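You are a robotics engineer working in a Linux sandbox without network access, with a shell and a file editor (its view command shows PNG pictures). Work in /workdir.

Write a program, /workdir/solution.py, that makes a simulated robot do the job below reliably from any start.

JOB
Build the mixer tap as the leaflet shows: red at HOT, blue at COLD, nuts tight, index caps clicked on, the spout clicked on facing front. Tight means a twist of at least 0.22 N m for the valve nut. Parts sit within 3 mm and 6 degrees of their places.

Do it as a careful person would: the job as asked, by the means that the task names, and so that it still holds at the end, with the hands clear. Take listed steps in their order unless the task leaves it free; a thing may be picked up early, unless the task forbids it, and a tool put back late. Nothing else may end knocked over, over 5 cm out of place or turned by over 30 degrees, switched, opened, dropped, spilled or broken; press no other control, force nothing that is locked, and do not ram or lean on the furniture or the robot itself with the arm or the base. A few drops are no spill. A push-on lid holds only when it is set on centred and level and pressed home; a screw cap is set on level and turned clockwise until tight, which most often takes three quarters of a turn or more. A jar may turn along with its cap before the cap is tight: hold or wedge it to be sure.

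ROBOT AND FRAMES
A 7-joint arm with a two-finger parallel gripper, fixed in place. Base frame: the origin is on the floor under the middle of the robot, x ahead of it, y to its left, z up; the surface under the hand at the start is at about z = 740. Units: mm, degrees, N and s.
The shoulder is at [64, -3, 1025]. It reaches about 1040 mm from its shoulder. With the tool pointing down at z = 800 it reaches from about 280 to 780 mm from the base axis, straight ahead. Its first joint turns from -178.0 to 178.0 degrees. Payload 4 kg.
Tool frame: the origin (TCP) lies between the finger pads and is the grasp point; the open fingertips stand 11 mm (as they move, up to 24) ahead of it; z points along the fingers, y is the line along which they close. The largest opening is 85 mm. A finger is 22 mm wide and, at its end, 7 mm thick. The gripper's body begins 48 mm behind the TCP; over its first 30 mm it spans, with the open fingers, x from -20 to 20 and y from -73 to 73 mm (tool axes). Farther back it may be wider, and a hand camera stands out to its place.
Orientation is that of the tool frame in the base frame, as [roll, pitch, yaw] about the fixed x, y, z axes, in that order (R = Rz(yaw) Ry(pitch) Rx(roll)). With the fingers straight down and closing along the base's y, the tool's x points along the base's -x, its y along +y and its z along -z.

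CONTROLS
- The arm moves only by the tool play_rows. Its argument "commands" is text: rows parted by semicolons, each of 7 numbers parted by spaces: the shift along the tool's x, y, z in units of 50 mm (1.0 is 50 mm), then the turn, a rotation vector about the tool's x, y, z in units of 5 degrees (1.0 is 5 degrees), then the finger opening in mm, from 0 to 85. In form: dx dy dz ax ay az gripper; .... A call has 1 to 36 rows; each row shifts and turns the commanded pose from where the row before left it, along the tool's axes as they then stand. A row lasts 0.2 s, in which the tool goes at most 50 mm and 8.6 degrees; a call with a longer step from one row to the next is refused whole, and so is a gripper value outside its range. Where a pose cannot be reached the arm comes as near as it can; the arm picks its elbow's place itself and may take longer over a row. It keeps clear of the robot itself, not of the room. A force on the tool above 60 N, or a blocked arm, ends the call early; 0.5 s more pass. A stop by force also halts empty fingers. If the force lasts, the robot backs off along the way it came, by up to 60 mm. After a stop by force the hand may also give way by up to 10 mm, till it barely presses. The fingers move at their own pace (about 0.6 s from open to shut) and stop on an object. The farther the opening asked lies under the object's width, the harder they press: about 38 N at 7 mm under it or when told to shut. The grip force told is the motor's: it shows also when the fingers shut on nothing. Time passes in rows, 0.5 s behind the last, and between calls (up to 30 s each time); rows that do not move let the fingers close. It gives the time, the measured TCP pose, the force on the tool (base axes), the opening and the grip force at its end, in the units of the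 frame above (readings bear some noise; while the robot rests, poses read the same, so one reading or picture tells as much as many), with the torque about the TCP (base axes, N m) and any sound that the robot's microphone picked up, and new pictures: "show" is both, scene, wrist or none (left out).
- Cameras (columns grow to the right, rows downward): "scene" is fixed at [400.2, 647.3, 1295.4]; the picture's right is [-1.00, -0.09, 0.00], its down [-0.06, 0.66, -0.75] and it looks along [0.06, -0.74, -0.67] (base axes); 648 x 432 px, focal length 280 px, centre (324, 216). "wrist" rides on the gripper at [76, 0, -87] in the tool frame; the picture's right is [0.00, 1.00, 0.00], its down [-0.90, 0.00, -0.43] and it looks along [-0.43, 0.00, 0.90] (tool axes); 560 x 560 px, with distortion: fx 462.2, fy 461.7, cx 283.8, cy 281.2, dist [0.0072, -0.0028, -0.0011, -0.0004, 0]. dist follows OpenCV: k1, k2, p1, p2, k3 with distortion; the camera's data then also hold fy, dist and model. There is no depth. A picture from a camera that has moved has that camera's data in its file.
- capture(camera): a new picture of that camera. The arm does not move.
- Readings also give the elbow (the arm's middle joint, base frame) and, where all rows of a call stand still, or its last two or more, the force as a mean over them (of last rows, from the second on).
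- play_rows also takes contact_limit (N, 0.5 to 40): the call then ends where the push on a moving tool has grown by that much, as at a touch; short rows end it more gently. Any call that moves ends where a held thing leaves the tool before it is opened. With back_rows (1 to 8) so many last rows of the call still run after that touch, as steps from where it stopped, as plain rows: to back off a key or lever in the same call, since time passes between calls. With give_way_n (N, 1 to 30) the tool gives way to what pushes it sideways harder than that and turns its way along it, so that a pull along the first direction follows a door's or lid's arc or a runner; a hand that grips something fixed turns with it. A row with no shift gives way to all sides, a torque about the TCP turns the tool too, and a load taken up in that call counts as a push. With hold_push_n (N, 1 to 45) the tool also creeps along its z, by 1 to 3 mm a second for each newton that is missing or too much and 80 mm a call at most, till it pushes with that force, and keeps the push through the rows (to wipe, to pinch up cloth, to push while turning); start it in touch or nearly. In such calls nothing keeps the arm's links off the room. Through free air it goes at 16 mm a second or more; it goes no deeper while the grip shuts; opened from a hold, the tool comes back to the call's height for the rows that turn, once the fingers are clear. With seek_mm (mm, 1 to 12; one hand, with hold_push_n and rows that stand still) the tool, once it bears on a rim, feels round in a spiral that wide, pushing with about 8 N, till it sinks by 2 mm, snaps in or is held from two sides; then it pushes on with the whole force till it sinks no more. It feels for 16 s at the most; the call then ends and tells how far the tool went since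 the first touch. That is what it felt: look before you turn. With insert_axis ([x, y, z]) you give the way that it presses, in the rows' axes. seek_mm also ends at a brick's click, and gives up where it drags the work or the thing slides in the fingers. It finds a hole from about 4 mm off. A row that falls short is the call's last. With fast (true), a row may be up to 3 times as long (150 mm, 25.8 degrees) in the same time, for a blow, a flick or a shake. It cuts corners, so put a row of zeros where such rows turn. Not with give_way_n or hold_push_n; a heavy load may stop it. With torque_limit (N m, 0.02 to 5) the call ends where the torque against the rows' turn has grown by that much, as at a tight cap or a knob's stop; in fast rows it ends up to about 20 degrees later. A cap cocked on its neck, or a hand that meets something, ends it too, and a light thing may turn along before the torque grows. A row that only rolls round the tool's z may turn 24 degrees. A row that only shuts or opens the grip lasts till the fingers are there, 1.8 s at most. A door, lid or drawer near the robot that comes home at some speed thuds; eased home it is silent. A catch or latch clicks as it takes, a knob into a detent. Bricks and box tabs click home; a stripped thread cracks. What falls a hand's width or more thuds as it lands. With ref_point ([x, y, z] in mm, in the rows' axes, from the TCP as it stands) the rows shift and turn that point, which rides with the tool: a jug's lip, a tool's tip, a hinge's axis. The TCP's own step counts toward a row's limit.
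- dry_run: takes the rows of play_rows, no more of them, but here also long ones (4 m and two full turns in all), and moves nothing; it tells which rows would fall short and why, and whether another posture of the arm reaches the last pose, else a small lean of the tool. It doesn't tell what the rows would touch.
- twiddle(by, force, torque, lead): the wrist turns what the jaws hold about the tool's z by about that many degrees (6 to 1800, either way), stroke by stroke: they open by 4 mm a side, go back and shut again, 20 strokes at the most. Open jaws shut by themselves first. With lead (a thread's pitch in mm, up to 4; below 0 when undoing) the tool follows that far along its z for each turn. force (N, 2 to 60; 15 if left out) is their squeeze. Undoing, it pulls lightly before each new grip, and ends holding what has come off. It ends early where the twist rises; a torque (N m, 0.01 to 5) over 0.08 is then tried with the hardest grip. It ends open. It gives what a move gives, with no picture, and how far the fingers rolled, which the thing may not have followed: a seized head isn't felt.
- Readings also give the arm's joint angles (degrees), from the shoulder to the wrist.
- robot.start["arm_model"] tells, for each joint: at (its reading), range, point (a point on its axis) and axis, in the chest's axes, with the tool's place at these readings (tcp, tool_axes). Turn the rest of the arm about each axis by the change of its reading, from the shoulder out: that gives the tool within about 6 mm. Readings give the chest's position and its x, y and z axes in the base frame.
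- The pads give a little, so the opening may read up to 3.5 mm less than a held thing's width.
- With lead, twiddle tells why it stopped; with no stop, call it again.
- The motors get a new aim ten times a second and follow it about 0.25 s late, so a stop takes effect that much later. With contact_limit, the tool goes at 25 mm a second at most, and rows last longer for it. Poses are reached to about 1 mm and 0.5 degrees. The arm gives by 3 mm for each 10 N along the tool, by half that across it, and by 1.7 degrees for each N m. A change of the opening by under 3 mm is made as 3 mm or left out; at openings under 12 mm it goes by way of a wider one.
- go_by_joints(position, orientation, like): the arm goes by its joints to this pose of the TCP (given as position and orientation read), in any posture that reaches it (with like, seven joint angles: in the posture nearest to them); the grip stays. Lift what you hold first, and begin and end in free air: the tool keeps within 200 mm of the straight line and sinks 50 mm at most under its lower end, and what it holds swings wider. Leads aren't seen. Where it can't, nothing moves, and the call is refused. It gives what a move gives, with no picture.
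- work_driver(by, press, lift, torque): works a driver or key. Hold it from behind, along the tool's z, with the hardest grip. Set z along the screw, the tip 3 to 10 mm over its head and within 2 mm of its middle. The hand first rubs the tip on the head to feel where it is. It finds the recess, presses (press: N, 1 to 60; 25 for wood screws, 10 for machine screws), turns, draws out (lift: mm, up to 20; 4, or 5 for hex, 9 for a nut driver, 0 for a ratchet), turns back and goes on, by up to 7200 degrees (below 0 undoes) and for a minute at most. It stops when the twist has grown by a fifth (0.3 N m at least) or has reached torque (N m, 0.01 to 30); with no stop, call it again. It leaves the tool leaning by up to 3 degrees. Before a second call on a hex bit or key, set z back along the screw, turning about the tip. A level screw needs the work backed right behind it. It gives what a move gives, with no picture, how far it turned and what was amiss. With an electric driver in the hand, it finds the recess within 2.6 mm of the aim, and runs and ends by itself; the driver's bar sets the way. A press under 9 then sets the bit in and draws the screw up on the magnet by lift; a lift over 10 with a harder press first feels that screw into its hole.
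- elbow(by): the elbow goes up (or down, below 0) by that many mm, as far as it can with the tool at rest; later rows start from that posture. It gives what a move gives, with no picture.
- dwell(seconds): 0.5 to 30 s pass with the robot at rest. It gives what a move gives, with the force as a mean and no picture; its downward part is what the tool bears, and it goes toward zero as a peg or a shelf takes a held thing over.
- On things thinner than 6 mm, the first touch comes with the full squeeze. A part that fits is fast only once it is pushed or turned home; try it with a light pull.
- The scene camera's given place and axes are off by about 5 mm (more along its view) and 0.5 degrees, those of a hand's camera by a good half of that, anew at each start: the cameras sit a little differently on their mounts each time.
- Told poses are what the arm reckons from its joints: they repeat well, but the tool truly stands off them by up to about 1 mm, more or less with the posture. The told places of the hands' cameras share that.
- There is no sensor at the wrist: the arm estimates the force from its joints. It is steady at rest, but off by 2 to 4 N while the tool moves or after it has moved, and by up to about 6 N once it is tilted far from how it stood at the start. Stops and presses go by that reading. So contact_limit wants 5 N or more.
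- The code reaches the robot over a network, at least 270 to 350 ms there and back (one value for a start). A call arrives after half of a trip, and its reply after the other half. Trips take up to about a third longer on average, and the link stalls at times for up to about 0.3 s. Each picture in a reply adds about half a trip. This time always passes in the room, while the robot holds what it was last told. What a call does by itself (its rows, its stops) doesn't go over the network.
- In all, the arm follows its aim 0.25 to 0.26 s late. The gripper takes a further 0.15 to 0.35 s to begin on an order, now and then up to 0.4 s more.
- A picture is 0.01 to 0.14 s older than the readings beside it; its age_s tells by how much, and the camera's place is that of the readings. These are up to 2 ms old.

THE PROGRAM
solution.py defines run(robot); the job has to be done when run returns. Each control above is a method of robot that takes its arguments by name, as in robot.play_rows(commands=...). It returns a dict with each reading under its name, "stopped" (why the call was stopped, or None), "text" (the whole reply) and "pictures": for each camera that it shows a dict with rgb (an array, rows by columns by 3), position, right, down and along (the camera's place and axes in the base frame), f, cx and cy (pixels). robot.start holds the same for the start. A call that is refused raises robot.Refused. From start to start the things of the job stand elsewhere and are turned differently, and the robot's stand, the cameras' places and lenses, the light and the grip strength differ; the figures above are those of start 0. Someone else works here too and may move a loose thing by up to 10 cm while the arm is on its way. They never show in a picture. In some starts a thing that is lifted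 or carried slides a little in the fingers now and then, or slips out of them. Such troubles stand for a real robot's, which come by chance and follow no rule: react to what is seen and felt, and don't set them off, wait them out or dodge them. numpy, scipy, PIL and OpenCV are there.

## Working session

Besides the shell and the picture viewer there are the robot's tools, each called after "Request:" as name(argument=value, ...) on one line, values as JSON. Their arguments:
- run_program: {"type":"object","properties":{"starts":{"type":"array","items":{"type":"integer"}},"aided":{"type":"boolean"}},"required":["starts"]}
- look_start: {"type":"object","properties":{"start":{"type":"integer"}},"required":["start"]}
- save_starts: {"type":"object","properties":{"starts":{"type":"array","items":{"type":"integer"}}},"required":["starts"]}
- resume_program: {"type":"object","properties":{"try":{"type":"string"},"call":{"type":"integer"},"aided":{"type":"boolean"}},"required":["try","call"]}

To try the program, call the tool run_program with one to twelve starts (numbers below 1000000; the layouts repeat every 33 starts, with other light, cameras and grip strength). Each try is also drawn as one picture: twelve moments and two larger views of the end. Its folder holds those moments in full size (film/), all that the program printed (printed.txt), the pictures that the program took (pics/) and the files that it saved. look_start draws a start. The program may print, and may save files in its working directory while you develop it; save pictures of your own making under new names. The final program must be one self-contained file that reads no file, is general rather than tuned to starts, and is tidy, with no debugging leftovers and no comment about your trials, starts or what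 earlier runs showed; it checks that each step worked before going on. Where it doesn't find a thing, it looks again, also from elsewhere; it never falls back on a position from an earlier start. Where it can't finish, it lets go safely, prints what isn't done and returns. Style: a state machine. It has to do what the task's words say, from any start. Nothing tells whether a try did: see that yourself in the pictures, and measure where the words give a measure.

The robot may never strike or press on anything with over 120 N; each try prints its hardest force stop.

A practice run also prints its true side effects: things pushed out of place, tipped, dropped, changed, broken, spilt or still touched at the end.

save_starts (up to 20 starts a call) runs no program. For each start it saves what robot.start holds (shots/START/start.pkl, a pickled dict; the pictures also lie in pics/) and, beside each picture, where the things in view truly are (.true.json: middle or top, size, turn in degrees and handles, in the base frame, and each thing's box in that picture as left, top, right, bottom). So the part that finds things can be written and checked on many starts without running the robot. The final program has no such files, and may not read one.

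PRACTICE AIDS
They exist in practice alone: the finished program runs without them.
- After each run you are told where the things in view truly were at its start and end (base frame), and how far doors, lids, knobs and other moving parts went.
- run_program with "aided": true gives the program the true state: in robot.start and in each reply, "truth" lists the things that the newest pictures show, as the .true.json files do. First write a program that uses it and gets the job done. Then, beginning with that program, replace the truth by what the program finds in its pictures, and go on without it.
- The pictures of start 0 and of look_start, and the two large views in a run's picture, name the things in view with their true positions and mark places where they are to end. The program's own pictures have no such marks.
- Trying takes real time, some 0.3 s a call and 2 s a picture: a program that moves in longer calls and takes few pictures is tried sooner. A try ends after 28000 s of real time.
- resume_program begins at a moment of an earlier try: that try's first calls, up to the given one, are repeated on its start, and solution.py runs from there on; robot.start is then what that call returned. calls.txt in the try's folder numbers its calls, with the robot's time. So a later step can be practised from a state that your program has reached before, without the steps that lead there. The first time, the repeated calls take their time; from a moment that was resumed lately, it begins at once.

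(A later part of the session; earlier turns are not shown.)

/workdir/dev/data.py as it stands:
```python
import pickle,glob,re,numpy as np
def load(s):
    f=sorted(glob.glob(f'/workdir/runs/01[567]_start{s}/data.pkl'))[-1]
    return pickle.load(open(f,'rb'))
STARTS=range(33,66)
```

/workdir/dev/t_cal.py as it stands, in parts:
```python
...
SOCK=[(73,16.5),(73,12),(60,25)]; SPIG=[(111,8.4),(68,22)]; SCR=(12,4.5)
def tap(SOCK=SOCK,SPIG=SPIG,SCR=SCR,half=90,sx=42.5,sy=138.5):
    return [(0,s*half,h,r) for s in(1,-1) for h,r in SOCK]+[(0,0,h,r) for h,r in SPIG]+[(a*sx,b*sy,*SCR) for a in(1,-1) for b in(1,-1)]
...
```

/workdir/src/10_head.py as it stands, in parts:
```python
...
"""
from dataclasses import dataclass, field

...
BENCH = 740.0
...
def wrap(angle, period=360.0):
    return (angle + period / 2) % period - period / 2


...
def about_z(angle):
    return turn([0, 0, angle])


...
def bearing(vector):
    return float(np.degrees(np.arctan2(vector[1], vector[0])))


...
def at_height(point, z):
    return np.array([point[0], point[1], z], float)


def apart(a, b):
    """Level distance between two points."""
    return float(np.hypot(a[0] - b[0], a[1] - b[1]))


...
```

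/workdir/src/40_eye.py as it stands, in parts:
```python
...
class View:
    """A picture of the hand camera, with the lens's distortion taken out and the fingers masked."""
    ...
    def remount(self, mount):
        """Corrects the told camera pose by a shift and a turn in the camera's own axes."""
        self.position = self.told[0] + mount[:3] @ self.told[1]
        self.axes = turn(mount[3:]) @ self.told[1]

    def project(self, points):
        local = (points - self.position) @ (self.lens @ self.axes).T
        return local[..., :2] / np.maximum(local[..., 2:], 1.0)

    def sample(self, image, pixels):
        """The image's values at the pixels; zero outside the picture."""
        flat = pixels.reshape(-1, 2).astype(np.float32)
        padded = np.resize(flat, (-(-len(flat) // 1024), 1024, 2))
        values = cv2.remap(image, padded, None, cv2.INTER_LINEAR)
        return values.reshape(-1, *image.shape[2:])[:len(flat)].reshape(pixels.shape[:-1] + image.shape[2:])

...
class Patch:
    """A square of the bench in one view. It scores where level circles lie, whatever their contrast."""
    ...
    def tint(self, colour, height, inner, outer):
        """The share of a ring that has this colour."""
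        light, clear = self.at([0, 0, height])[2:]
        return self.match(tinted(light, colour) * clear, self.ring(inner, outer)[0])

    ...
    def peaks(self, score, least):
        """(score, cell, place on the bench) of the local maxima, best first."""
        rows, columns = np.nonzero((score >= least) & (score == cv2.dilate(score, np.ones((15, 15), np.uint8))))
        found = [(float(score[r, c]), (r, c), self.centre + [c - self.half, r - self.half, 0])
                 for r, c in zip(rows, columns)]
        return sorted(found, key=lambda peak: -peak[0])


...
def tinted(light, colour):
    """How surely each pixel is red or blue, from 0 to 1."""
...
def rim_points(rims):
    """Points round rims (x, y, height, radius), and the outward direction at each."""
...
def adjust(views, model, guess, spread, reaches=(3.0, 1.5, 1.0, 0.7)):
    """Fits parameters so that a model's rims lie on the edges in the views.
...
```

View /workdir/view/m.png

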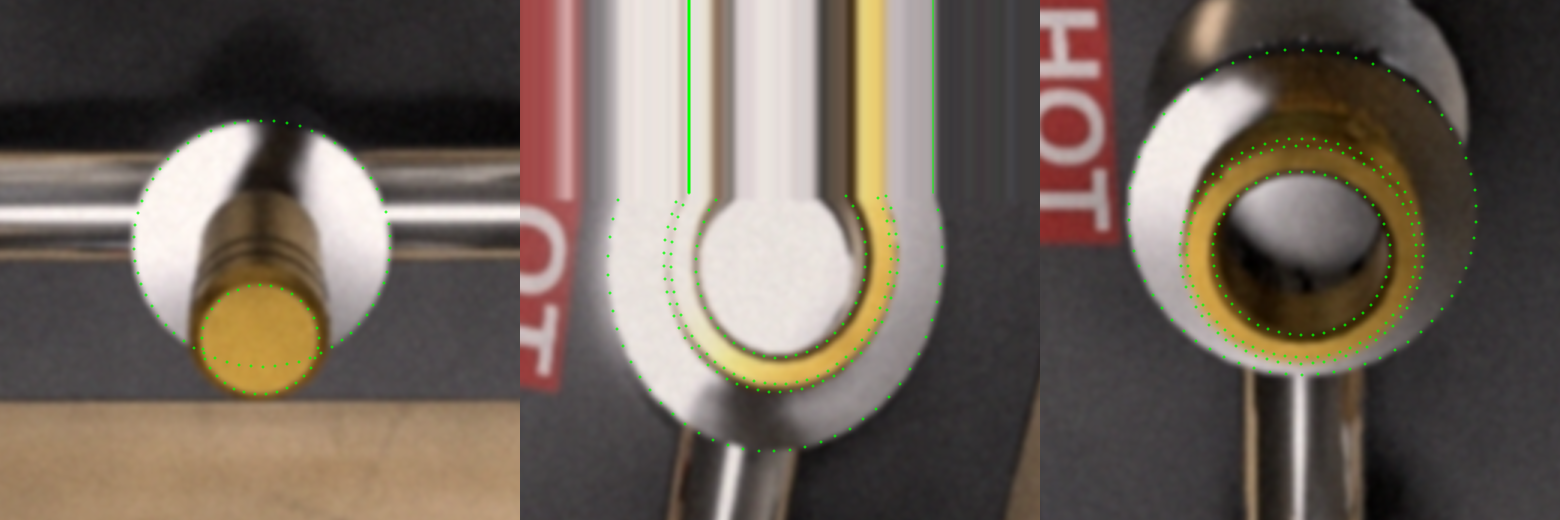

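```bash
cd /workdir; sed -i 's/^SOCK=.*/SOCK=[(74,16),(74,12.5),(60,25)]; SPIG=[(110,8.5),(68,22)]; SCR=(13,4)/; s/sx=42.5,sy=138.5/sx=42,sy=138/' dev/t_cal.py; python3 dev/t_cal.py 33 | awk 'NR<14 || NR%3==0'; cat > /tmp/b.py <<'E'
import sys,time; sys.path.insert(0,'dev')
exec(open('src/10_head.py').read()+open('src/30_arm.py').read()+open('src/40_eye.py').read())
from data import *
np.set_printoptions(precision=2,suppress=True,linewidth=170)
cal=pickle.load(open('/tmp/cal.pkl','rb'))
R={'nut':[(16,20.4),(16,5.4)],'shroud':[(26,25.2),(26,5.75)],'collar':[(14,21.9),(14,11)],'ring':[(9,17.6),(9,10.7)],'handle':[(21,11.65),(21,5.5)],'cap':[(14,8.3)],'d valve':[(20,11.1),(62,4.4)],'e valve':[(20,11.1),(62,4.4)]}
A={};E=[]
for s,x in cal.items():
    d=load(s); V0=[View(y['pic'],y['pose'],y['gap'],x[4:]) for y in d['shots']]
    for t in d['T']:
        for k,rims in R.items():
            if k not in t['name'] or (k[1]==' ' and not t['name'].endswith('valve')): continue
            c=at_height(t['centre'],BENCH); PP,OO=rim_points([(0,0,*r) for r in rims])
            V=[v for v in V0 if v.sample(v.clear,v.project(PP+c)).min()>0]
            if len(V)<2: continue
            y,q=adjust(V,lambda y,v:(PP+c+[*y,0],OO),[0,0],[2,2]); c=c+[*y,0]; E.append(y-(x[:2]-d['B'][:2]))
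            if len(V)<3: continue
            for j,r in enumerate(rims):
                P,O=rim_points([(0,0,*r)])
                y,q=adjust(V,lambda y,v:(P+c+y[:3]+y[3]*O,O),np.zeros(4),[2,2,2,1],(1.5,1,.7,.5))
                A.setdefault((k,j),[]).append(np.r_[y+[0,0,*r],q])
for k,L in sorted(A.items()): print(k,len(L),np.median(L,0),np.std(L,0))
print(np.std(E,0),np.percentile(np.abs(E),99,axis=0))
E
python3 /tmp/b.py
```

```text
33 [-0.15  1.23  0.06  0.03  0.93  2.62  1.27 -0.4   0.09 -0.08] 0.74 per-view rms [0.2  0.15 0.19] 0.6
[[ 0.02  0.08 -0.02  0.04 -0.11 -0.14 -0.34  0.41]
 [ 0.12  0.11  0.15  0.07 -0.29 -0.06 -0.22 -0.01]
 [-0.03  0.29  0.56 -0.09  0.1   0.14  0.14  0.  ]]
34 [-0.47 -0.1   0.19  0.09 -1.09  1.85 -1.17 -0.02 -0.04  0.01] 0.74 per-view rms [0.16 0.1  0.12] 0.5
[[ 0.14 -0.03 -0.28  0.02 -0.07 -0.23  0.17]
 [-0.17 -0.02  0.    0.08 -0.01  0.18 -0.04]
 [-0.06  0.   -0.    0.19  0.25  0.21 -0.04]]
35 [ 0.15  0.14  0.22 -0.08  0.93  1.8   1.63 -0.03 -0.01  0.04] 0.74 per-view rms [0.17 0.22 0.15] 0.6
36 [-0.15 -0.03  0.54 -0.11 -0.54  0.21  0.35 -0.   -0.28 -0.02] 0.77 per-view rms [0.14 0.13 0.14] 0.6
37 [-0.5   0.21 -0.57 -0.01  2.85  0.29 -3.09 -0.09  0.1   0.17] 0.74 per-view rms [0.16 0.1  0.25] 0.6
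38 [ 0.46 -0.87  0.64 -0.04 -1.25 -2.62 -1.41  0.11  0.01  0.02] 0.77 per-view rms [0.07 0.15 0.12] 0.6
39 [-0.91  0.54 -0.14 -0.08  2.32  0.64  1.25  0.11 -0.06  0.05] 0.77 per-view rms [0.15 0.12 0.21] 0.6
41 [ 0.56 -1.21 -0.06 -0.1   3.06  0.35  1.44  0.39  0.16  0.22] 0.75 per-view rms [0.13 0.12 0.23] 0.6
44 [-0.68  0.11  0.29 -0.01  1.48  3.17 -3.58 -0.15  0.29 -0.28] 0.79 per-view rms [0.13 0.08 0.13] 0.6
47 [ 0.9   0.49 -0.76  0.15 -1.23 -1.2   2.98  0.21 -0.11  0.11] 0.73 per-view rms [0.16 0.13 0.24] 0.6
50 [ 0.95 -0.45  0.34  0.04 -2.66  1.8   5.78  0.21  0.12 -0.14] 0.72 per-view rms [0.15 0.17 0.21] 0.6
53 [-0.91 -0.05 -0.02  0.03 -2.59  2.75  3.05  0.15 -0.25  0.2 ] 0.72 per-view rms [0.18 0.14 0.23] 0.5
56 [-0.18 -0.24 -1.05 -0.07 -0.21 -0.05  2.16  0.35 -0.33  0.46] 0.68 per-view rms [0.19 0.58 0.35] 0.6
59 [ 0.05 -0.97 -0.02  0.    1.07 -2.05  0.37  0.2  -0.03  0.38] 0.76 per-view rms [0.13 0.15 0.31] 0.6
62 [-0.49  0.29 -0.14 -0.02  2.53  1.98 -3.32  0.11 -0.2   0.15] 0.74 per-view rms [0.09 0.09 0.24] 0.6
65 [ 0.51  0.32  0.27 -0.07 -1.37 -0.82 -3.96  0.02 -0.03 -0.15] 0.75 per-view rms [0.15 0.13 0.22] 0.6
('cap', 0) 51 [ 0.01 -0.02 12.36  8.7   0.93] [0.25 0.4  0.76 0.27 0.06]
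('collar', 0) 22 [ 0.02  0.04 13.71 21.74  0.94] [0.37 0.18 0.7  0.25 0.1 ]
('collar', 1) 22 [-0.01 -0.09 12.3  10.59  0.84] [0.52 0.25 1.06 0.41 0.14]
('d valve', 0) 19 [-0.01 -0.01 20.3  10.82  0.75] [0.18 0.2  1.33 0.22 0.04]
('d valve', 1) 19 [ 0.04  0.09 61.39  4.36  0.82] [0.33 0.33 0.73 0.38 0.05]
('e valve', 0) 20 [ 0.12 -0.09 20.   10.92  0.75] [0.33 0.17 1.44 0.14 0.09]
('e valve', 1) 20 [ 0.06 -0.03 61.32  4.38  0.84] [0.4  0.29 0.76 0.37 0.06]
('handle', 0) 45 [ 0.01 -0.02 20.87 11.4   0.82] [0.2  0.19 0.69 0.22 0.09]
('handle', 1) 45 [-0.01  0.04 21.14  5.13  0.88] [0.3  0.21 0.88 0.21 0.09]
('nut', 0) 56 [ 0.06 -0.01 15.53 20.55  0.92] [0.12 0.13 0.5  0.12 0.05]
('nut', 1) 56 [ 0.1   0.02 15.85  5.01  0.94] [0.12 0.19 0.54 0.16 0.06]
('ring', 0) 26 [ 0.03  0.01  8.94 17.69  1.  ] [0.18 0.11 0.57 0.06 0.04]
('ring', 1) 26 [-0.    0.02  7.97 10.8   1.  ] [0.19 0.12 0.63 0.07 0.03]
('shroud', 0) 28 [-0.06 -0.06 26.28 24.77  0.86] [0.36 0.27 0.75 0.16 0.12]
('shroud', 1) 28 [-0.11 -0.03 25.86  5.27  0.85] [0.33 0.26 0.76 0.22 0.16]
[0.48 0.44] [1.27 1.14]
```

```bash
cd /workdir; for r in 009 010 011 012 013; do echo "== $r"; sed -n '/^def run/,$p' runs/${r}_start0/solution.py | cut -c1-200 | head -48; done 2>/dev/null | head -150; grep -n "def " dev/lib1.py
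```

```text
== 009
def run(robot):
    a=H(robot,0) if 'position' in robot.start else None
    if a is None:
        robot.start=robot.dwell(seconds=.5); a=H(robot,0)
    a.log('start')
    for i in range(12):
        a.last=robot.twiddle(by=90,force=20,torque=0.3,lead=2); a.sync(); a.log('tw'); print('   ',a.last['joint angles'][6])
        a.snap(); a.truth('nut')
        if i==0: print(a.last['text'])
== 010
def run(robot):
    a=H(robot,0)
    def head(): return np.degrees(np.arctan2(a.R[1,0],a.R[0,0]))
    def turn(by,st,tag,pitch=1.5,**k):
        n=int(np.ceil(abs(by)/st)); p,R=a.p.copy(),a.R.copy()
        a.play([(p+[0,0,pitch*by*i/n/360],rotv([0,0,by*i/n])@R) for i in range(1,n+1)],tag,**k); print('      q',a.last['joint angles'])
    a.go([600,160,831.5],att(90))
    for i in range(8):
        a.grip(0)
        turn(-180,15,'turn',torque_limit=0.3)
        st=a.last['stopped']; a.snap(); a.truth('nut')
        if st: print(st); break
        a.grip(52); turn(180,20,'back',0)
    a.sync()
    for i in range(14):
        turn(-3,3,'more',0); 
        if i%3==2: a.snap(); a.truth('nut')
    for i in range(4):
        turn(-10,3,'more',0); a.snap(); a.truth('nut')
== 011
def run(robot):
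    a=H(robot,0); a.grip(60); a.dz(80)
    p=np.array([500,150,930.]);R=att(90)
    a.last=robot.go_by_joints(position=p.tolist(),orientation=eul(R),like=[14,17,0,105,0,58,76]); a.p,a.R=p,R
    def part(nm,xy,w,op,tz,t,top,h0=90,h1=90,lim=10,carry=920,depth=70):
        a.g=op; a.travel([*xy,820],h0,carry); a.snap(nm+'_pre')
        off=tz+tip(w)
        a.go([*xy,740+off],step=15); a.grip(0); a.dz(30,10); a.snap(nm+'_held'); a.truth(nm)
        a.travel([*t,top+off+8],h1,carry); a.snap(nm+'_hover'); a.truth(nm)
        a.dz(-depth,2,'insert',0,contact_limit=lim); a.snap(nm+'_in'); a.truth(nm)
    def leave(nm,op):
        a.grip(op); a.dz(40); a.snap(nm+'_done'); a.truth(nm)
    part('shroud',(424,226),50,70,8,(600,160),856); leave('shroud',62)
    part('handle',(429,372),32,50,5,(600,160),856,91+45,135); leave('handle',44)
    part('cap',(592,324),19,40,2,(600,160),856,depth=30)
    for i in range(6): a.dz(-1.5,2,'push'); a.snap(); a.truth('red index')
    leave('cap',30)
    part('ring',(502,372),35,55,1.5,(600,70),852); leave('ring',45)
    part('collar',(677,-292),44,64,2,(600,70),852,h0=-90,h1=-90); leave('collar',54)
== 012
def run(robot):
    a=H(robot,44); a.dz(110)
    L=50
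    s=np.array([725,-56,822.]); R=att(0,L,0)
    p=np.array([600,-56,980.])
    a.go(p,R); print(a.last['joint angles'])
    a.go(s-70*R[:,2]); a.snap('sp_pre'); print(a.last['joint angles'])
    a.go(s,step=10); a.snap('sp_at'); a.grip(0); a.snap('sp_grip'); a.truth('spout')
    for i in range(4): a.dz(12,4); 
    a.snap('sp_lift'); a.truth('neck')
    a.dz(65,10)
    p0=a.p.copy(); p1=np.array([600,70,p0[2]])
    a.play([(p0+(p1-p0)*k/18,att(5*k,L,5*k)) for k in list(range(1,19))+[18,18]],'swing'); print(a.last['joint angles'])
    a.snap('sp_hover'); a.truth('neck'); a.snap('sp_scene','scene')
    a.dz(-60,2,'insert',0,contact_limit=8); a.snap('sp_in'); a.truth('neck')
    for i in range(8):
        a.dz(-2,2,'push'); 
        if i%2: a.snap(); a.truth('neck')
    a.sync(); a.dz(2); a.dz(3); a.dz(3); a.snap(); a.truth('neck'); a.sync()
    a.grip(44); a.go(a.p-70*a.R[:,2],step=10); a.snap('sp_done'); a.truth('neck')
== 013
def run(robot):
    a=H(robot,0); L=50
    a.snap(); a.truth('neck')
    p0=a.p.copy(); p1=np.array([600,70,p0[2]])
    for j in range(6):
        a.play([(p0+(p1-p0)*k/36,att(2.5*k,L,2.5*k)) for k in range(6*j+1,6*j+7)],'swing'); print(a.last['joint angles'])
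        a.snap('sp_hover'); a.truth('neck')
        if a.last['stopped']: return
    a.dz(-60,2,'insert',0,contact_limit=8); a.snap('sp_in'); a.truth('neck')
    for i in range(8):
        a.dz(-2,2,'push'); 
        if i%2: a.snap(); a.truth('neck')
    a.sync(); a.dz(2); a.dz(3); a.dz(3); a.snap(); a.truth('neck'); a.sync()
    a.grip(44); a.go(a.p-70*a.R[:,2],step=10); a.snap('sp_done'); a.truth('neck')
3:def wrap(a): return (a+180)%360-180
4:def rotv(v): return cv2.Rodrigues(np.radians(np.asarray(v,float)))[0]
5:def att(h,lean=0,d=0):
8:def tip(g): return 24.4-57+np.sqrt(57**2-(max(g-10,0)/2)**2)
9:def eul(R): return [float(v) for v in Rot.from_matrix(R).as_euler('xyz',degrees=True)]
11:    def __init__(s,robot,g=85):
13:    def sync(s): s.p=s.mp; s.R=s.mR
15:    def mp(s): return np.array(s.last['position'],float)
17:    def mR(s): return Rot.from_euler('xyz',s.last['orientation'],degrees=True).as_matrix()
18:    def log(s,tag):
22:    def line(s,p,R=None,step=30,ast=8,a=None):
27:    def play(s,poses,tag='',**k):
40:    def go(s,p,R=None,step=30,tag='go',rest=1,**k):
42:    def dz(s,d,step=30,tag='dz',rest=1,**k): return s.go(s.p+[0,0,d],None,step,tag,rest,**k)
43:    def grip(s,g): s.g=g; return s.play([(s.p,s.R)]*2,'grip')
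44:    def travel(s,p,h,z=930):
52:    def snap(s,name=None,cam='wrist'):
56:    def truth(s,*names):
```

```bash
cd /workdir; cat > src/20_parts.py <<'E'


# ---------------------------------------------------------------- the tap and its parts

@dataclass(frozen=True)
class Kind:
    """A kind of part. Heights count from its foot, those of its place on the tap from the bench."""
    name: str
    shape: tuple    # (radius, top) of the upright cylinders that enclose it
    rims: tuple     # (height, radius) of the level circles that show from above
    width: float    # gap of the fingers on it
    tips: float     # height of the fingertips on it
    entry: float    # height of its foot where it would stick if it were off centre
    seat: float     # height of its foot where it comes to rest
    colour: str = ""

    @property
    def height(self):
        return max(top for _, top in self.shape)

    def level_rims(self, foot=0.0):
        return [(0, 0, foot + height, radius) for height, radius in self.rims]


RED_VALVE, BLUE_VALVE = (Kind(f"{colour} valve", ((11.2, 20), (5, 62)), ((20, 11), (61.5, 4.4)),
                              10, 28, 74, 54, colour) for colour in ("red", "blue"))
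NUT = Kind("valve nut", ((20.6, 16),), ((16, 20.5), (16, 5.2)), 40.3, 3, 103, 68)
SHROUD = Kind("valve shroud", ((25.2, 26),), ((26, 24.9), (26, 5.5)), 49, 8, 92, 60)
HANDLE = Kind("cross handle", ((29, 21),), ((21, 11.4), (21, 5.3)), 33, 5, 116, 86)
RED_CAP, BLUE_CAP = (Kind(f"{colour} index cap", ((9.5, 14),), ((13, 8.5),), 18.9, 3, 116, 107.3, colour)
                     for colour in ("red", "blue"))
RING = Kind("bearing ring", ((17.6, 9),), ((9, 17.6), (8.5, 10.8)), 34.6, 2, 110, 68)
COLLAR = Kind("spout collar", ((22, 14),), ((14, 21.8), (14, 11)), 43.8, 3, 110, 68)
SPOUT = Kind("spout", ((14.5, 33), (10, 100)), ((33, 14.5),), 19.6, 54, 110, 82)

STEPS = [(RED_VALVE, "hot"), (BLUE_VALVE, "cold"), (NUT, "hot"), (NUT, "cold"),
         (SHROUD, "hot"), (SHROUD, "cold"), (HANDLE, "hot"), (HANDLE, "cold"),
         (RED_CAP, "hot"), (BLUE_CAP, "cold"), (RING, "middle"), (COLLAR, "middle"), (SPOUT, "middle")]
SMALL_KINDS = [RED_VALVE, BLUE_VALVE, NUT, SHROUD, HANDLE, RED_CAP, BLUE_CAP, RING, COLLAR]

# The body in the frame of its plate: x to the back, y to the left. Rims are (x, y, height, radius).
SOCKET_Y = 90.0
SOCKET_RIMS = [(0, 0, 74, 16), (0, 0, 74, 12.5), (0, 0, 60, 25)]
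SPIGOT_RIMS = [(0, 0, 110, 8.5), (0, 0, 68, 22)]
PLATE_SCREWS = [(x, y, 13, 4) for x in (-42, 42) for y in (-138, 138)]
BODY_RIMS = ([(0, y, h, r) for y in (-SOCKET_Y, SOCKET_Y) for _, _, h, r in SOCKET_RIMS]
             + SPIGOT_RIMS + PLATE_SCREWS)
LABEL = (-43.0, 11.0)      # x and height of the HOT and COLD labels
NUT_PITCH, NUT_TRAVEL, NUT_TORQUE = 1.5, 5.0, 0.35

# The spout's stand, from the spout's own axis, with y towards the outlet.
STAND_HEIGHT, ARCH = 12.0, 60.0
STAND_RIMS = SPOUT.level_rims(STAND_HEIGHT) + [(0, y, 13, 3.7) for y in (40, 80)]

LEAFLET_WIDTH, LEAFLET_HEIGHT, LEAFLET_SLOPE = 420.0, 265.0, 0.45


def slab(xs, ys, top):
    """Columns (x, y, radius, foot, top) that cover a rectangle."""
    grid = [np.linspace(low + 10, high - 10, int((high - low) / 25) + 1) for low, high in (xs, ys)]
    return [(x, y, 13, 0, top) for x in grid[0] for y in grid[1]]


def part_columns(kind):
    """A part as columns about its own foot; the spout's arch runs along y."""
    columns = [(0, 0, radius, 0, top) for radius, top in kind.shape]
    if kind is SPOUT:
        for angle in np.radians(np.arange(10, 181, 10)):
            height = 100 + ARCH * np.sin(angle)
            columns.append((0, ARCH - ARCH * np.cos(angle), 11, height - 11, height + 11))
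        columns.append((0, 2 * ARCH, 13, 70, 100))
    return columns


BODY_COLUMNS = (slab((-55, 55), (-150, 150), 13) + [(0, y, 13, 0, 55) for y in range(-60, 61, 15)]
                + [(0, y, r, 0, top) for y in (-SOCKET_Y, SOCKET_Y) for r, top in ((25, 60), (16.5, 74))]
                + [(0, 0, 22, 0, 68), (0, 0, 10.5, 0, 110)])
STAND_COLUMNS = slab((-25, 25), (-25, 145), 13) + [(0, 0, 10, 0, 40), (0, 2 * ARCH, 13, 0, 84)]
LEAFLET_COLUMNS = [(LEAFLET_SLOPE * top + 10, y, 14, 0, top) for top in np.linspace(15, LEAFLET_HEIGHT, 11)
                   for y in np.linspace(10 - LEAFLET_WIDTH / 2, LEAFLET_WIDTH / 2 - 10, 20)]


@dataclass(eq=False)
class Thing:
    """Where something stands: the middle of its foot and its turn about the upright."""
    place: np.ndarray
    yaw: float = 0.0
    kind: Kind = None
    score: float = 0.0

    def point(self, offset):
        return self.place + np.asarray(offset, float) @ about_z(self.yaw).T

    def local(self, point):
        return (point - self.place) @ about_z(self.yaw)

    def columns(self, columns):
        columns = np.array(columns, float)
        spots = self.point(columns[:, :3] * [1, 1, 0])
        return np.column_stack([spots[:, :2], columns[:, 2], columns[:, 3:] + self.place[2]])
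E
cat > src/45_find.py <<'E'


# ---------------------------------------------------------------- finding things in pictures

def part_scores(patch, kind, foot=0.0):
    """How well each cell of a patch shows a part of this kind standing upright: 0 to 1."""
    cues = [patch.rims([rim]) for rim in kind.level_rims(foot)]
    top = foot + kind.rims[0][0]
    if kind is HANDLE:
        cues = [(cues[0] + cues[1]) / 2, np.minimum(6 * np.abs(patch.spokes(foot + 15, 14, 24)), 1)]
    elif kind in (RED_VALVE, BLUE_VALVE):
        cues.append(np.minimum(1.4 * patch.tint(kind.colour, top, 6.5, 9.5), 1))
    elif kind.colour:
        cues.append(patch.tint(kind.colour, top, 0, 6) ** 3)
    else:
        cues.append(cues[0])
    return np.prod(np.maximum(cues, 0), axis=0) ** (1 / len(cues))


def strongest(things):
    """Of things that claim the same spot, only the best seen is kept."""
    kept = []
    for thing in sorted(things, key=lambda t: -t.score):
        if all(apart(thing.place, k.place) > 0.75 * (thing.kind.shape[0][0] + k.kind.shape[0][0]) for k in kept):
            kept.append(thing)
    return kept


def find_parts(view, centre=None, half=340):
    """The small parts that stand on the bench in a view, each to about a millimetre."""
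    patch = Patch(view, view.middle() if centre is None else centre, half)
    found = strongest([Thing(place, 0.0, kind, score) for kind in SMALL_KINDS
                       for score, _, place in patch.peaks(part_scores(patch, kind), SURE)])
    for part in found:
        if part.kind is HANDLE:
            part.yaw = handle_yaw(view, part.place)
    return found


def handle_yaw(view, foot):
    spokes = Patch(view, foot, 30).spokes(foot[2] - BENCH + 15, 14, 24)
    return float(np.degrees(np.angle(spokes[30, 30])) / 4)


def locate(view, thing, rims, spread=(3, 3, 0.01)):
    """The thing's place, refined on its rims, and the share of them that shows there."""
    points, outward = rim_points(rims)
    points, outward = thing.point(points), outward @ about_z(thing.yaw).T
    shift, share = adjust([view], lambda x, _: (points + x, outward), np.zeros(3), spread)
    return thing.place + shift, share


def find_tap(view):
    """The tap's plate and the side (+1 left, -1 right) of its HOT socket, or None."""
    patch = Patch(view, view.middle(), 340)
    sockets = [place for _, _, place in patch.peaks(patch.rims(SOCKET_RIMS), 0.3)[:8]]
    for first, second in itertools.combinations(sockets, 2):
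        if abs(apart(first, second) - 2 * SOCKET_Y) > 6:
            continue
        middle, across = (first + second) / 2, bearing(first - second) + 90
        tap = Thing(middle, wrap(across - bearing(middle), 180) + bearing(middle))
        for hot in (1, -1):
            shares = []
            for colour, side in (("red", hot), ("blue", -hot)):
                label = tap.point([(LABEL[0] + x, side * SOCKET_Y + y, LABEL[1])
                                   for x in range(-8, 9, 2) for y in range(-18, 19, 2)])
                shares.append(tinted(view.sample(view.light, view.project(label)), colour).mean())
            if min(shares) > 0.2:
                return tap, hot
    return None


def find_stand(views, tap):
    """The spout on its stand behind the tap, or None. Its y axis points to the outlet."""
    found = []
    for view in views:
        patch = Patch(view, tap.point([150, 0, 0]), 260)
        for yaw in (tap.yaw, tap.yaw + 180):
            found += [Thing(place, yaw, SPOUT, score)
                      for score, _, place in patch.peaks(patch.rims(STAND_RIMS, yaw), 0.45)
                      if tap.local(place)[0] > 70]
    return max(found, key=lambda thing: thing.score, default=None)


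def find_leaflet(views, tap):
    """The middle of the leaflet's lower edge and the way it leans, or None. Paper is greyer than wood."""
    front = tap.point([(x, y, 0) for x in range(-200, -70, 10) for y in range(-200, 201, 10)])
    maps = []
    for view in views:
        warmth = cv2.blur(view.light[..., 0] - view.light[..., 2], (5, 5))
        maps.append((warmth, view.project(front)))
    wood = np.median(np.concatenate([view.sample(warmth, pixels)[view.sample(view.clear, pixels) > 0]
                                     for view, (warmth, pixels) in zip(views, maps)]))
    paper = [np.clip((wood - 0.14 - warmth) / 0.06, -1, 1) * view.clear for view, (warmth, _) in zip(views, maps)]
    half = LEAFLET_WIDTH / 2
    outline = ([((LEAFLET_SLOPE * 15, y, 15), (-15, y, 0)) for y in np.linspace(15 - half, half - 15, 12)]
               + [((LEAFLET_SLOPE * z, side * (half - 12), z), (LEAFLET_SLOPE * z, side * (half + 12), z))
                  for side in (-1, 1) for z in (15, 40, 65, 90)])
    inside, outside = np.array(outline, float).transpose(1, 0, 2)

    def best_fit(xs, ys, yaws):
        places = tap.point([(x, y, 0) for x in xs for y in ys])
        fits = []
        for yaw in yaws:
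            within, without = (places[:, None] + points @ about_z(yaw).T for points in (inside, outside))
            score = sum((view.sample(image, view.project(within)) - view.sample(image, view.project(without)))
                        .mean(1) for view, image in zip(views, paper))
            near = score >= score.max() - 0.03
            fits.append(Thing(places[near].mean(0), yaw, score=score.max()))
        return max(fits, key=lambda thing: thing.score)

    rough = best_fit(np.arange(0, 420, 14), np.arange(-600, 601, 14), tap.yaw + np.arange(-30, 31, 4))
    x, y, _ = tap.local(rough.place)
    steps = np.arange(-21, 22, 3)
    leaflet = best_fit(x + steps, y + steps, rough.yaw + np.arange(-4, 4.1, 1))
    return leaflet if leaflet.score > 1 else None


def calibrate(views, tap):
    """Fits the camera's mount and the tap's place together. Returns the mount, the tap and the fit's share."""
    points, outward = rim_points(BODY_RIMS)

    def model(x, view):
        view.remount(x[4:])
        rotation = about_z(x[3])
        return points @ rotation.T + x[:3], outward @ rotation.T

    x, share = adjust(views, model, [*tap.place, tap.yaw] + [0] * 6, [3, 3, 1, 1, 3, 3, 3, 0.3, 0.3, 0.3],
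                      (7, 6, 5, 4, 3, 2, 1.5, 1, 0.7))
    return x[4:], Thing(x[:3], x[3]), share


SURE = 0.42
E
sed -i 's/^from dataclasses import/import itertools\nfrom dataclasses import/' src/10_head.py
cat > dev/t_find.py <<'E'
import sys,time,glob; sys.path.insert(0,'dev')
exec(''.join(open(f).read() for f in sorted(glob.glob('src/[1-4]*.py'))))
from data import *
np.set_printoptions(precision=1,suppress=True,linewidth=170)
from multiprocessing import Pool
cv2.setNumThreads(1)
def one(s):
    d=load(s); t0=time.time(); o=[s]
    mk=lambda tag:[View(x['pic'],x['pose'],x['gap'],np.zeros(6)) for x in d['shots'] if x['tag']==tag]
    F,S,Bv=mk('first'),mk('survey'),mk('body')
    o.append('first' if find_tap(F[0]) else '-----')
    r=find_tap(S[1])
    if not r: return o+['NO TAP']
    tap,hot=r; o+=[hot,(tap.place-d['B'])[:2]]
    st=find_stand([S[1]],tap); o.append(st and (tap.local(st.place)[:2],round(st.score,2)))
    mount,tap,q=calibrate(Bv+[S[1],S[4]],tap); o+=[round(q,2)]
    for v in S: v.remount(mount)
    lf=find_leaflet(S,tap); L=[t for t in d['T'] if t['name']=='leaflet']
    if lf and L: o+=['leaf',lf.local(at_height(L[0]['centre'],BENCH))[:2],round(wrap(lf.yaw-L[0]['yaw']-90),1),round(lf.score,1)]
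    else: o+=['leaf',lf and tap.local(lf.place),len(L)]
    A=[p for v in S for p in find_parts(v)]
    P=strongest(A); good=[]
    for t in d['T']:
        if t['name'] in('leaflet','swan neck spout'): continue
        m=[p for p in P if apart(p.place,t['centre'])<5 and p.kind.name==t['name']]
        if not m: o.append(('MISS',t['name'],tap.local(at_height(t['centre'],BENCH))[:2])); continue
        P.remove(m[0]); good.append((round(m[0].score,2),t['name']))
        if 'handle' in t['name'] and abs(wrap(m[0].yaw-t['yaw'],90))>3: o.append(('YAW',round(wrap(m[0].yaw-t['yaw'],90),1)))
    o+=[min(good),[('FP',p.kind.name,round(p.score,2),tap.local(p.place)[:2].round().tolist()) for p in P],round(time.time()-t0)]
    return o
with Pool(2) as p:
    for o in p.imap(one,list(STARTS)[:int(sys.argv[1])]): print(*o)
E
OMP_NUM_THREADS=1 python3 dev/t_find.py 12 | sed 's/array//g; s/np.float64//g'
```

```text
33 ----- 1 [-0.3  1.6] (([ 124., -125.]), 0.54) 0.74 leaf [92.1  6.2] 2.0 2.9 (0.49, 'cross handle') [('FP', 'blue index cap', 0.58, [-41.0, -103.0]), ('FP', 'blue index cap', 0.57, [-46.0, -75.0]), ('FP', 'bearing ring', 0.56, [20.0, -104.0]), ('FP', 'bearing ring', 0.54, [20.0, 103.0]), ('FP', 'bearing ring', 0.52, [-19.0, -102.0]), ('FP', 'cross handle', 0.5, [-43.0, 88.0]), ('FP', 'red index cap', 0.47, [336.0, 194.0]), ('FP', 'blue index cap', 0.42, [338.0, 235.0])] 7
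34 ----- 1 [ 1.  -0.4] (([ 124., -125.]), 0.55) 0.74 leaf [86.8  3.7] 1.1 2.7 ('MISS', 'valve shroud', ([-144.5,   18.3])) (0.6, 'cross handle') [('FP', 'blue index cap', 0.56, [-45.0, -74.0]), ('FP', 'cross handle', 0.53, [-43.0, 90.0]), ('FP', 'bearing ring', 0.52, [20.0, -105.0]), ('FP', 'bearing ring', 0.52, [-19.0, -101.0]), ('FP', 'bearing ring', 0.51, [20.0, 104.0]), ('FP', 'blue index cap', 0.46, [-40.0, -102.0]), ('FP', 'blue index cap', 0.43, [350.0, 191.0])] 7
35 ----- 1 [2.2 1.6] (([ 125.7, -125.1]), 0.61) 0.74 leaf [91.5  6.3] 2.9 2.6 ('YAW', -3.3) (0.55, 'cross handle') [('FP', 'blue index cap', 0.65, [-41.0, -102.0]), ('FP', 'blue index cap', 0.61, [-45.0, -73.0]), ('FP', 'bearing ring', 0.55, [20.0, -103.0]), ('FP', 'cross handle', 0.55, [-43.0, 89.0]), ('FP', 'bearing ring', 0.52, [21.0, 104.0]), ('FP', 'bearing ring', 0.5, [-19.0, -102.0]), ('FP', 'blue index cap', 0.44, [336.0, 261.0]), ('FP', 'red index cap', 0.44, [334.0, 220.0])] 7
36 first 1 [0.  1.6] (([ 125.7, -124.1]), 0.53) 0.77 leaf [101.   -5.4] -0.1 3.0 (0.66, 'blue valve') [('FP', 'blue index cap', 0.62, [-40.0, -103.0]), ('FP', 'blue index cap', 0.61, [-45.0, -75.0]), ('FP', 'bearing ring', 0.54, [20.0, 104.0]), ('FP', 'blue index cap', 0.54, [391.0, 166.0]), ('FP', 'cross handle', 0.53, [-43.0, 89.0]), ('FP', 'red index cap', 0.53, [391.0, 125.0]), ('FP', 'bearing ring', 0.52, [20.0, -104.0])] 7
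37 ----- 1 [-2.6  1.5] (([ 123.7, -123.1]), 0.57) 0.74 leaf [94.2  7.7] -0.0 3.0 (0.64, 'cross handle') [('FP', 'blue index cap', 0.66, [-41.0, -103.0]), ('FP', 'blue index cap', 0.61, [-45.0, -74.0]), ('FP', 'bearing ring', 0.55, [19.0, -104.0]), ('FP', 'cross handle', 0.54, [-43.0, 88.0]), ('FP', 'bearing ring', 0.53, [19.0, 103.0]), ('FP', 'blue index cap', 0.53, [377.0, 183.0]), ('FP', 'red index cap', 0.52, [373.0, 143.0]), ('FP', 'bearing ring', 0.52, [-19.0, -101.0])] 7
38 ----- 1 [-1.3 -2.5] (([ 124.7, -124.1]), 0.56) 0.77 leaf [93.2  6.2] -1.0 2.6 (0.65, 'cross handle') [('FP', 'blue index cap', 0.59, [-40.0, -102.0]), ('FP', 'blue index cap', 0.58, [-45.0, -74.0]), ('FP', 'bearing ring', 0.55, [20.0, -103.0]), ('FP', 'bearing ring', 0.53, [20.0, 103.0]), ('FP', 'cross handle', 0.52, [-43.0, 86.0])] 7
39 ----- 1 [ 1.7 -1.3] (([ 125., -125.]), 0.54) 0.77 leaf [89.6  7.8] -0.1 2.8 ('YAW', 3.3) (0.64, 'cross handle') [('FP', 'blue index cap', 0.63, [-40.0, -103.0]), ('FP', 'blue index cap', 0.6, [-45.0, -74.0]), ('FP', 'bearing ring', 0.52, [20.0, -103.0]), ('FP', 'bearing ring', 0.51, [-19.0, -102.0]), ('FP', 'bearing ring', 0.51, [18.0, 105.0]), ('FP', 'cross handle', 0.5, [-43.0, 89.0]), ('FP', 'red index cap', 0.49, [361.0, 257.0])] 7
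40 ----- 1 [ 1.9 -2. ] None 0.74 leaf [90.   7.6] -0.1 2.7 (0.52, 'cross handle') [('FP', 'blue index cap', 0.61, [-39.0, -103.0]), ('FP', 'blue index cap', 0.58, [-45.0, -74.0]), ('FP', 'bearing ring', 0.54, [20.0, -104.0]), ('FP', 'cross handle', 0.54, [-43.0, 89.0]), ('FP', 'bearing ring', 0.52, [19.0, 104.0]), ('FP', 'bearing ring', 0.5, [-19.0, -101.0])] 7
41 first 1 [ 4.8 -0.2] None 0.75 leaf [95.8  6.1] -1.1 3.0 (0.61, 'spout collar') [('FP', 'bearing ring', 0.57, [21.0, -103.0]), ('FP', 'blue index cap', 0.56, [-45.0, -75.0]), ('FP', 'bearing ring', 0.55, [20.0, 104.0]), ('FP', 'cross handle', 0.55, [-44.0, 89.0]), ('FP', 'blue index cap', 0.54, [-40.0, -102.0]), ('FP', 'bearing ring', 0.51, [-19.0, -101.0]), ('FP', 'blue index cap', 0.43, [337.0, 264.0])] 7
42 ----- 1 [1.7 1.6] (([ 125., -124.]), 0.6) 0.76 leaf [88.8 -6.5] 2.0 2.5 (0.57, 'cross handle') [('FP', 'blue index cap', 0.6, [-41.0, -103.0]), ('FP', 'blue index cap', 0.58, [-40.0, -73.0]), ('FP', 'bearing ring', 0.55, [20.0, -103.0]), ('FP', 'cross handle', 0.54, [-42.0, 89.0]), ('FP', 'bearing ring', 0.51, [-20.0, -102.0]), ('FP', 'bearing ring', 0.51, [19.0, 105.0])] 7
43 ----- 1 [4.2 2.2] (([ 126., -126.]), 0.51) 0.76 leaf [96.7  3.8] -1.0 3.6 (0.62, 'cross handle') [('FP', 'bearing ring', 0.53, [20.0, -101.0]), ('FP', 'bearing ring', 0.53, [21.0, 105.0]), ('FP', 'cross handle', 0.53, [-42.0, 89.0]), ('FP', 'blue index cap', 0.5, [-45.0, -74.0]), ('FP', 'bearing ring', 0.5, [-19.0, -102.0]), ('FP', 'blue index cap', 0.49, [-40.0, -103.0])] 7
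44 ----- 1 [0.3 0.6] (([ 123.3, -124.9]), 0.54) 0.79 leaf [86.4 -6.1] 1.0 2.9 ('MISS', 'red valve', ([ 83.7, 145.9])) (0.7, 'blue valve') [('FP', 'red index cap', 0.59, [81.0, 146.0]), ('FP', 'bearing ring', 0.52, [20.0, 105.0]), ('FP', 'cross handle', 0.51, [-43.0, 89.0]), ('FP', 'bearing ring', 0.5, [18.0, -104.0]), ('FP', 'bearing ring', 0.5, [-19.0, -101.0]), ('FP', 'blue index cap', 0.47, [-46.0, -74.0]), ('FP', 'blue index cap', 0.42, [-42.0, -100.0])] 7
```

```bash
cd /workdir; cat > /tmp/b.py <<'E'
import sys,time,glob; sys.path.insert(0,'dev')
exec(''.join(open(f).read() for f in sorted(glob.glob('src/[1-4]*.py'))))
from data import *
np.set_printoptions(precision=2,suppress=True,linewidth=170)
ims=[]
for s in (34,38,39,42):
    d=load(s); x=d['shots'][0]; v=View(x['pic'],x['pose'],x['gap'],np.zeros(6)); p=Patch(v,v.middle(),340); tap=Thing(d['B'],d['yaw'])
    print(s,[(round(a,2),tap.local(c)[:2].round().tolist()) for a,b,c in p.peaks(p.rims(SOCKET_RIMS),.2)[:5]])
    ims.append(cv2.resize(x['pic']['rgb'][:,:,::-1],(300,300),interpolation=cv2.INTER_AREA))
d=load(44); t=[t for t in d['T'] if t['name']=='red valve'][0]; c=at_height(t['centre'],BENCH); row=[]
for x in d['shots'][:7]:
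    v=View(x['pic'],x['pose'],x['gap'],np.zeros(6)); u=v.project(c+[0,0,20])
    if v.sample(v.clear,u[None])[0]:
        p=Patch(v,c,40); print([part_scores(p,k)[35:46,35:46].max().round(2) for k in(RED_VALVE,RED_CAP)])
        row.append(cv2.resize(cv2.getRectSubPix(x['pic']['rgb'][:,:,::-1].copy(),(75,75),u),(300,300),interpolation=cv2.INTER_CUBIC))
cv2.imwrite('view/m.png',np.hstack(ims+row[:2]))
E
python3 /tmp/b.py
```

```text
34 [(0.38, [-0.0, -92.0]), (0.28, [21.0, -327.0]), (0.28, [10.0, -334.0]), (0.24, [-3.0, -215.0])]
38 [(0.37, [79.0, 246.0]), (0.26, [9.0, 244.0]), (0.24, [-1.0, 86.0]), (0.21, [-152.0, 125.0]), (0.21, [-158.0, 107.0])]
39 [(0.66, [1.0, -89.0]), (0.28, [-42.0, -353.0]), (0.26, [-81.0, -213.0]), (0.21, [95.0, -82.0])]
42 [(0.23, [26.0, 359.0]), (0.22, [5.0, 248.0]), (0.2, [-168.0, 343.0])]
[np.float32(0.53), np.float32(0.58)]
[np.float32(0.46), np.float32(0.39)]
[np.float32(0.58), np.float32(0.49)]
```

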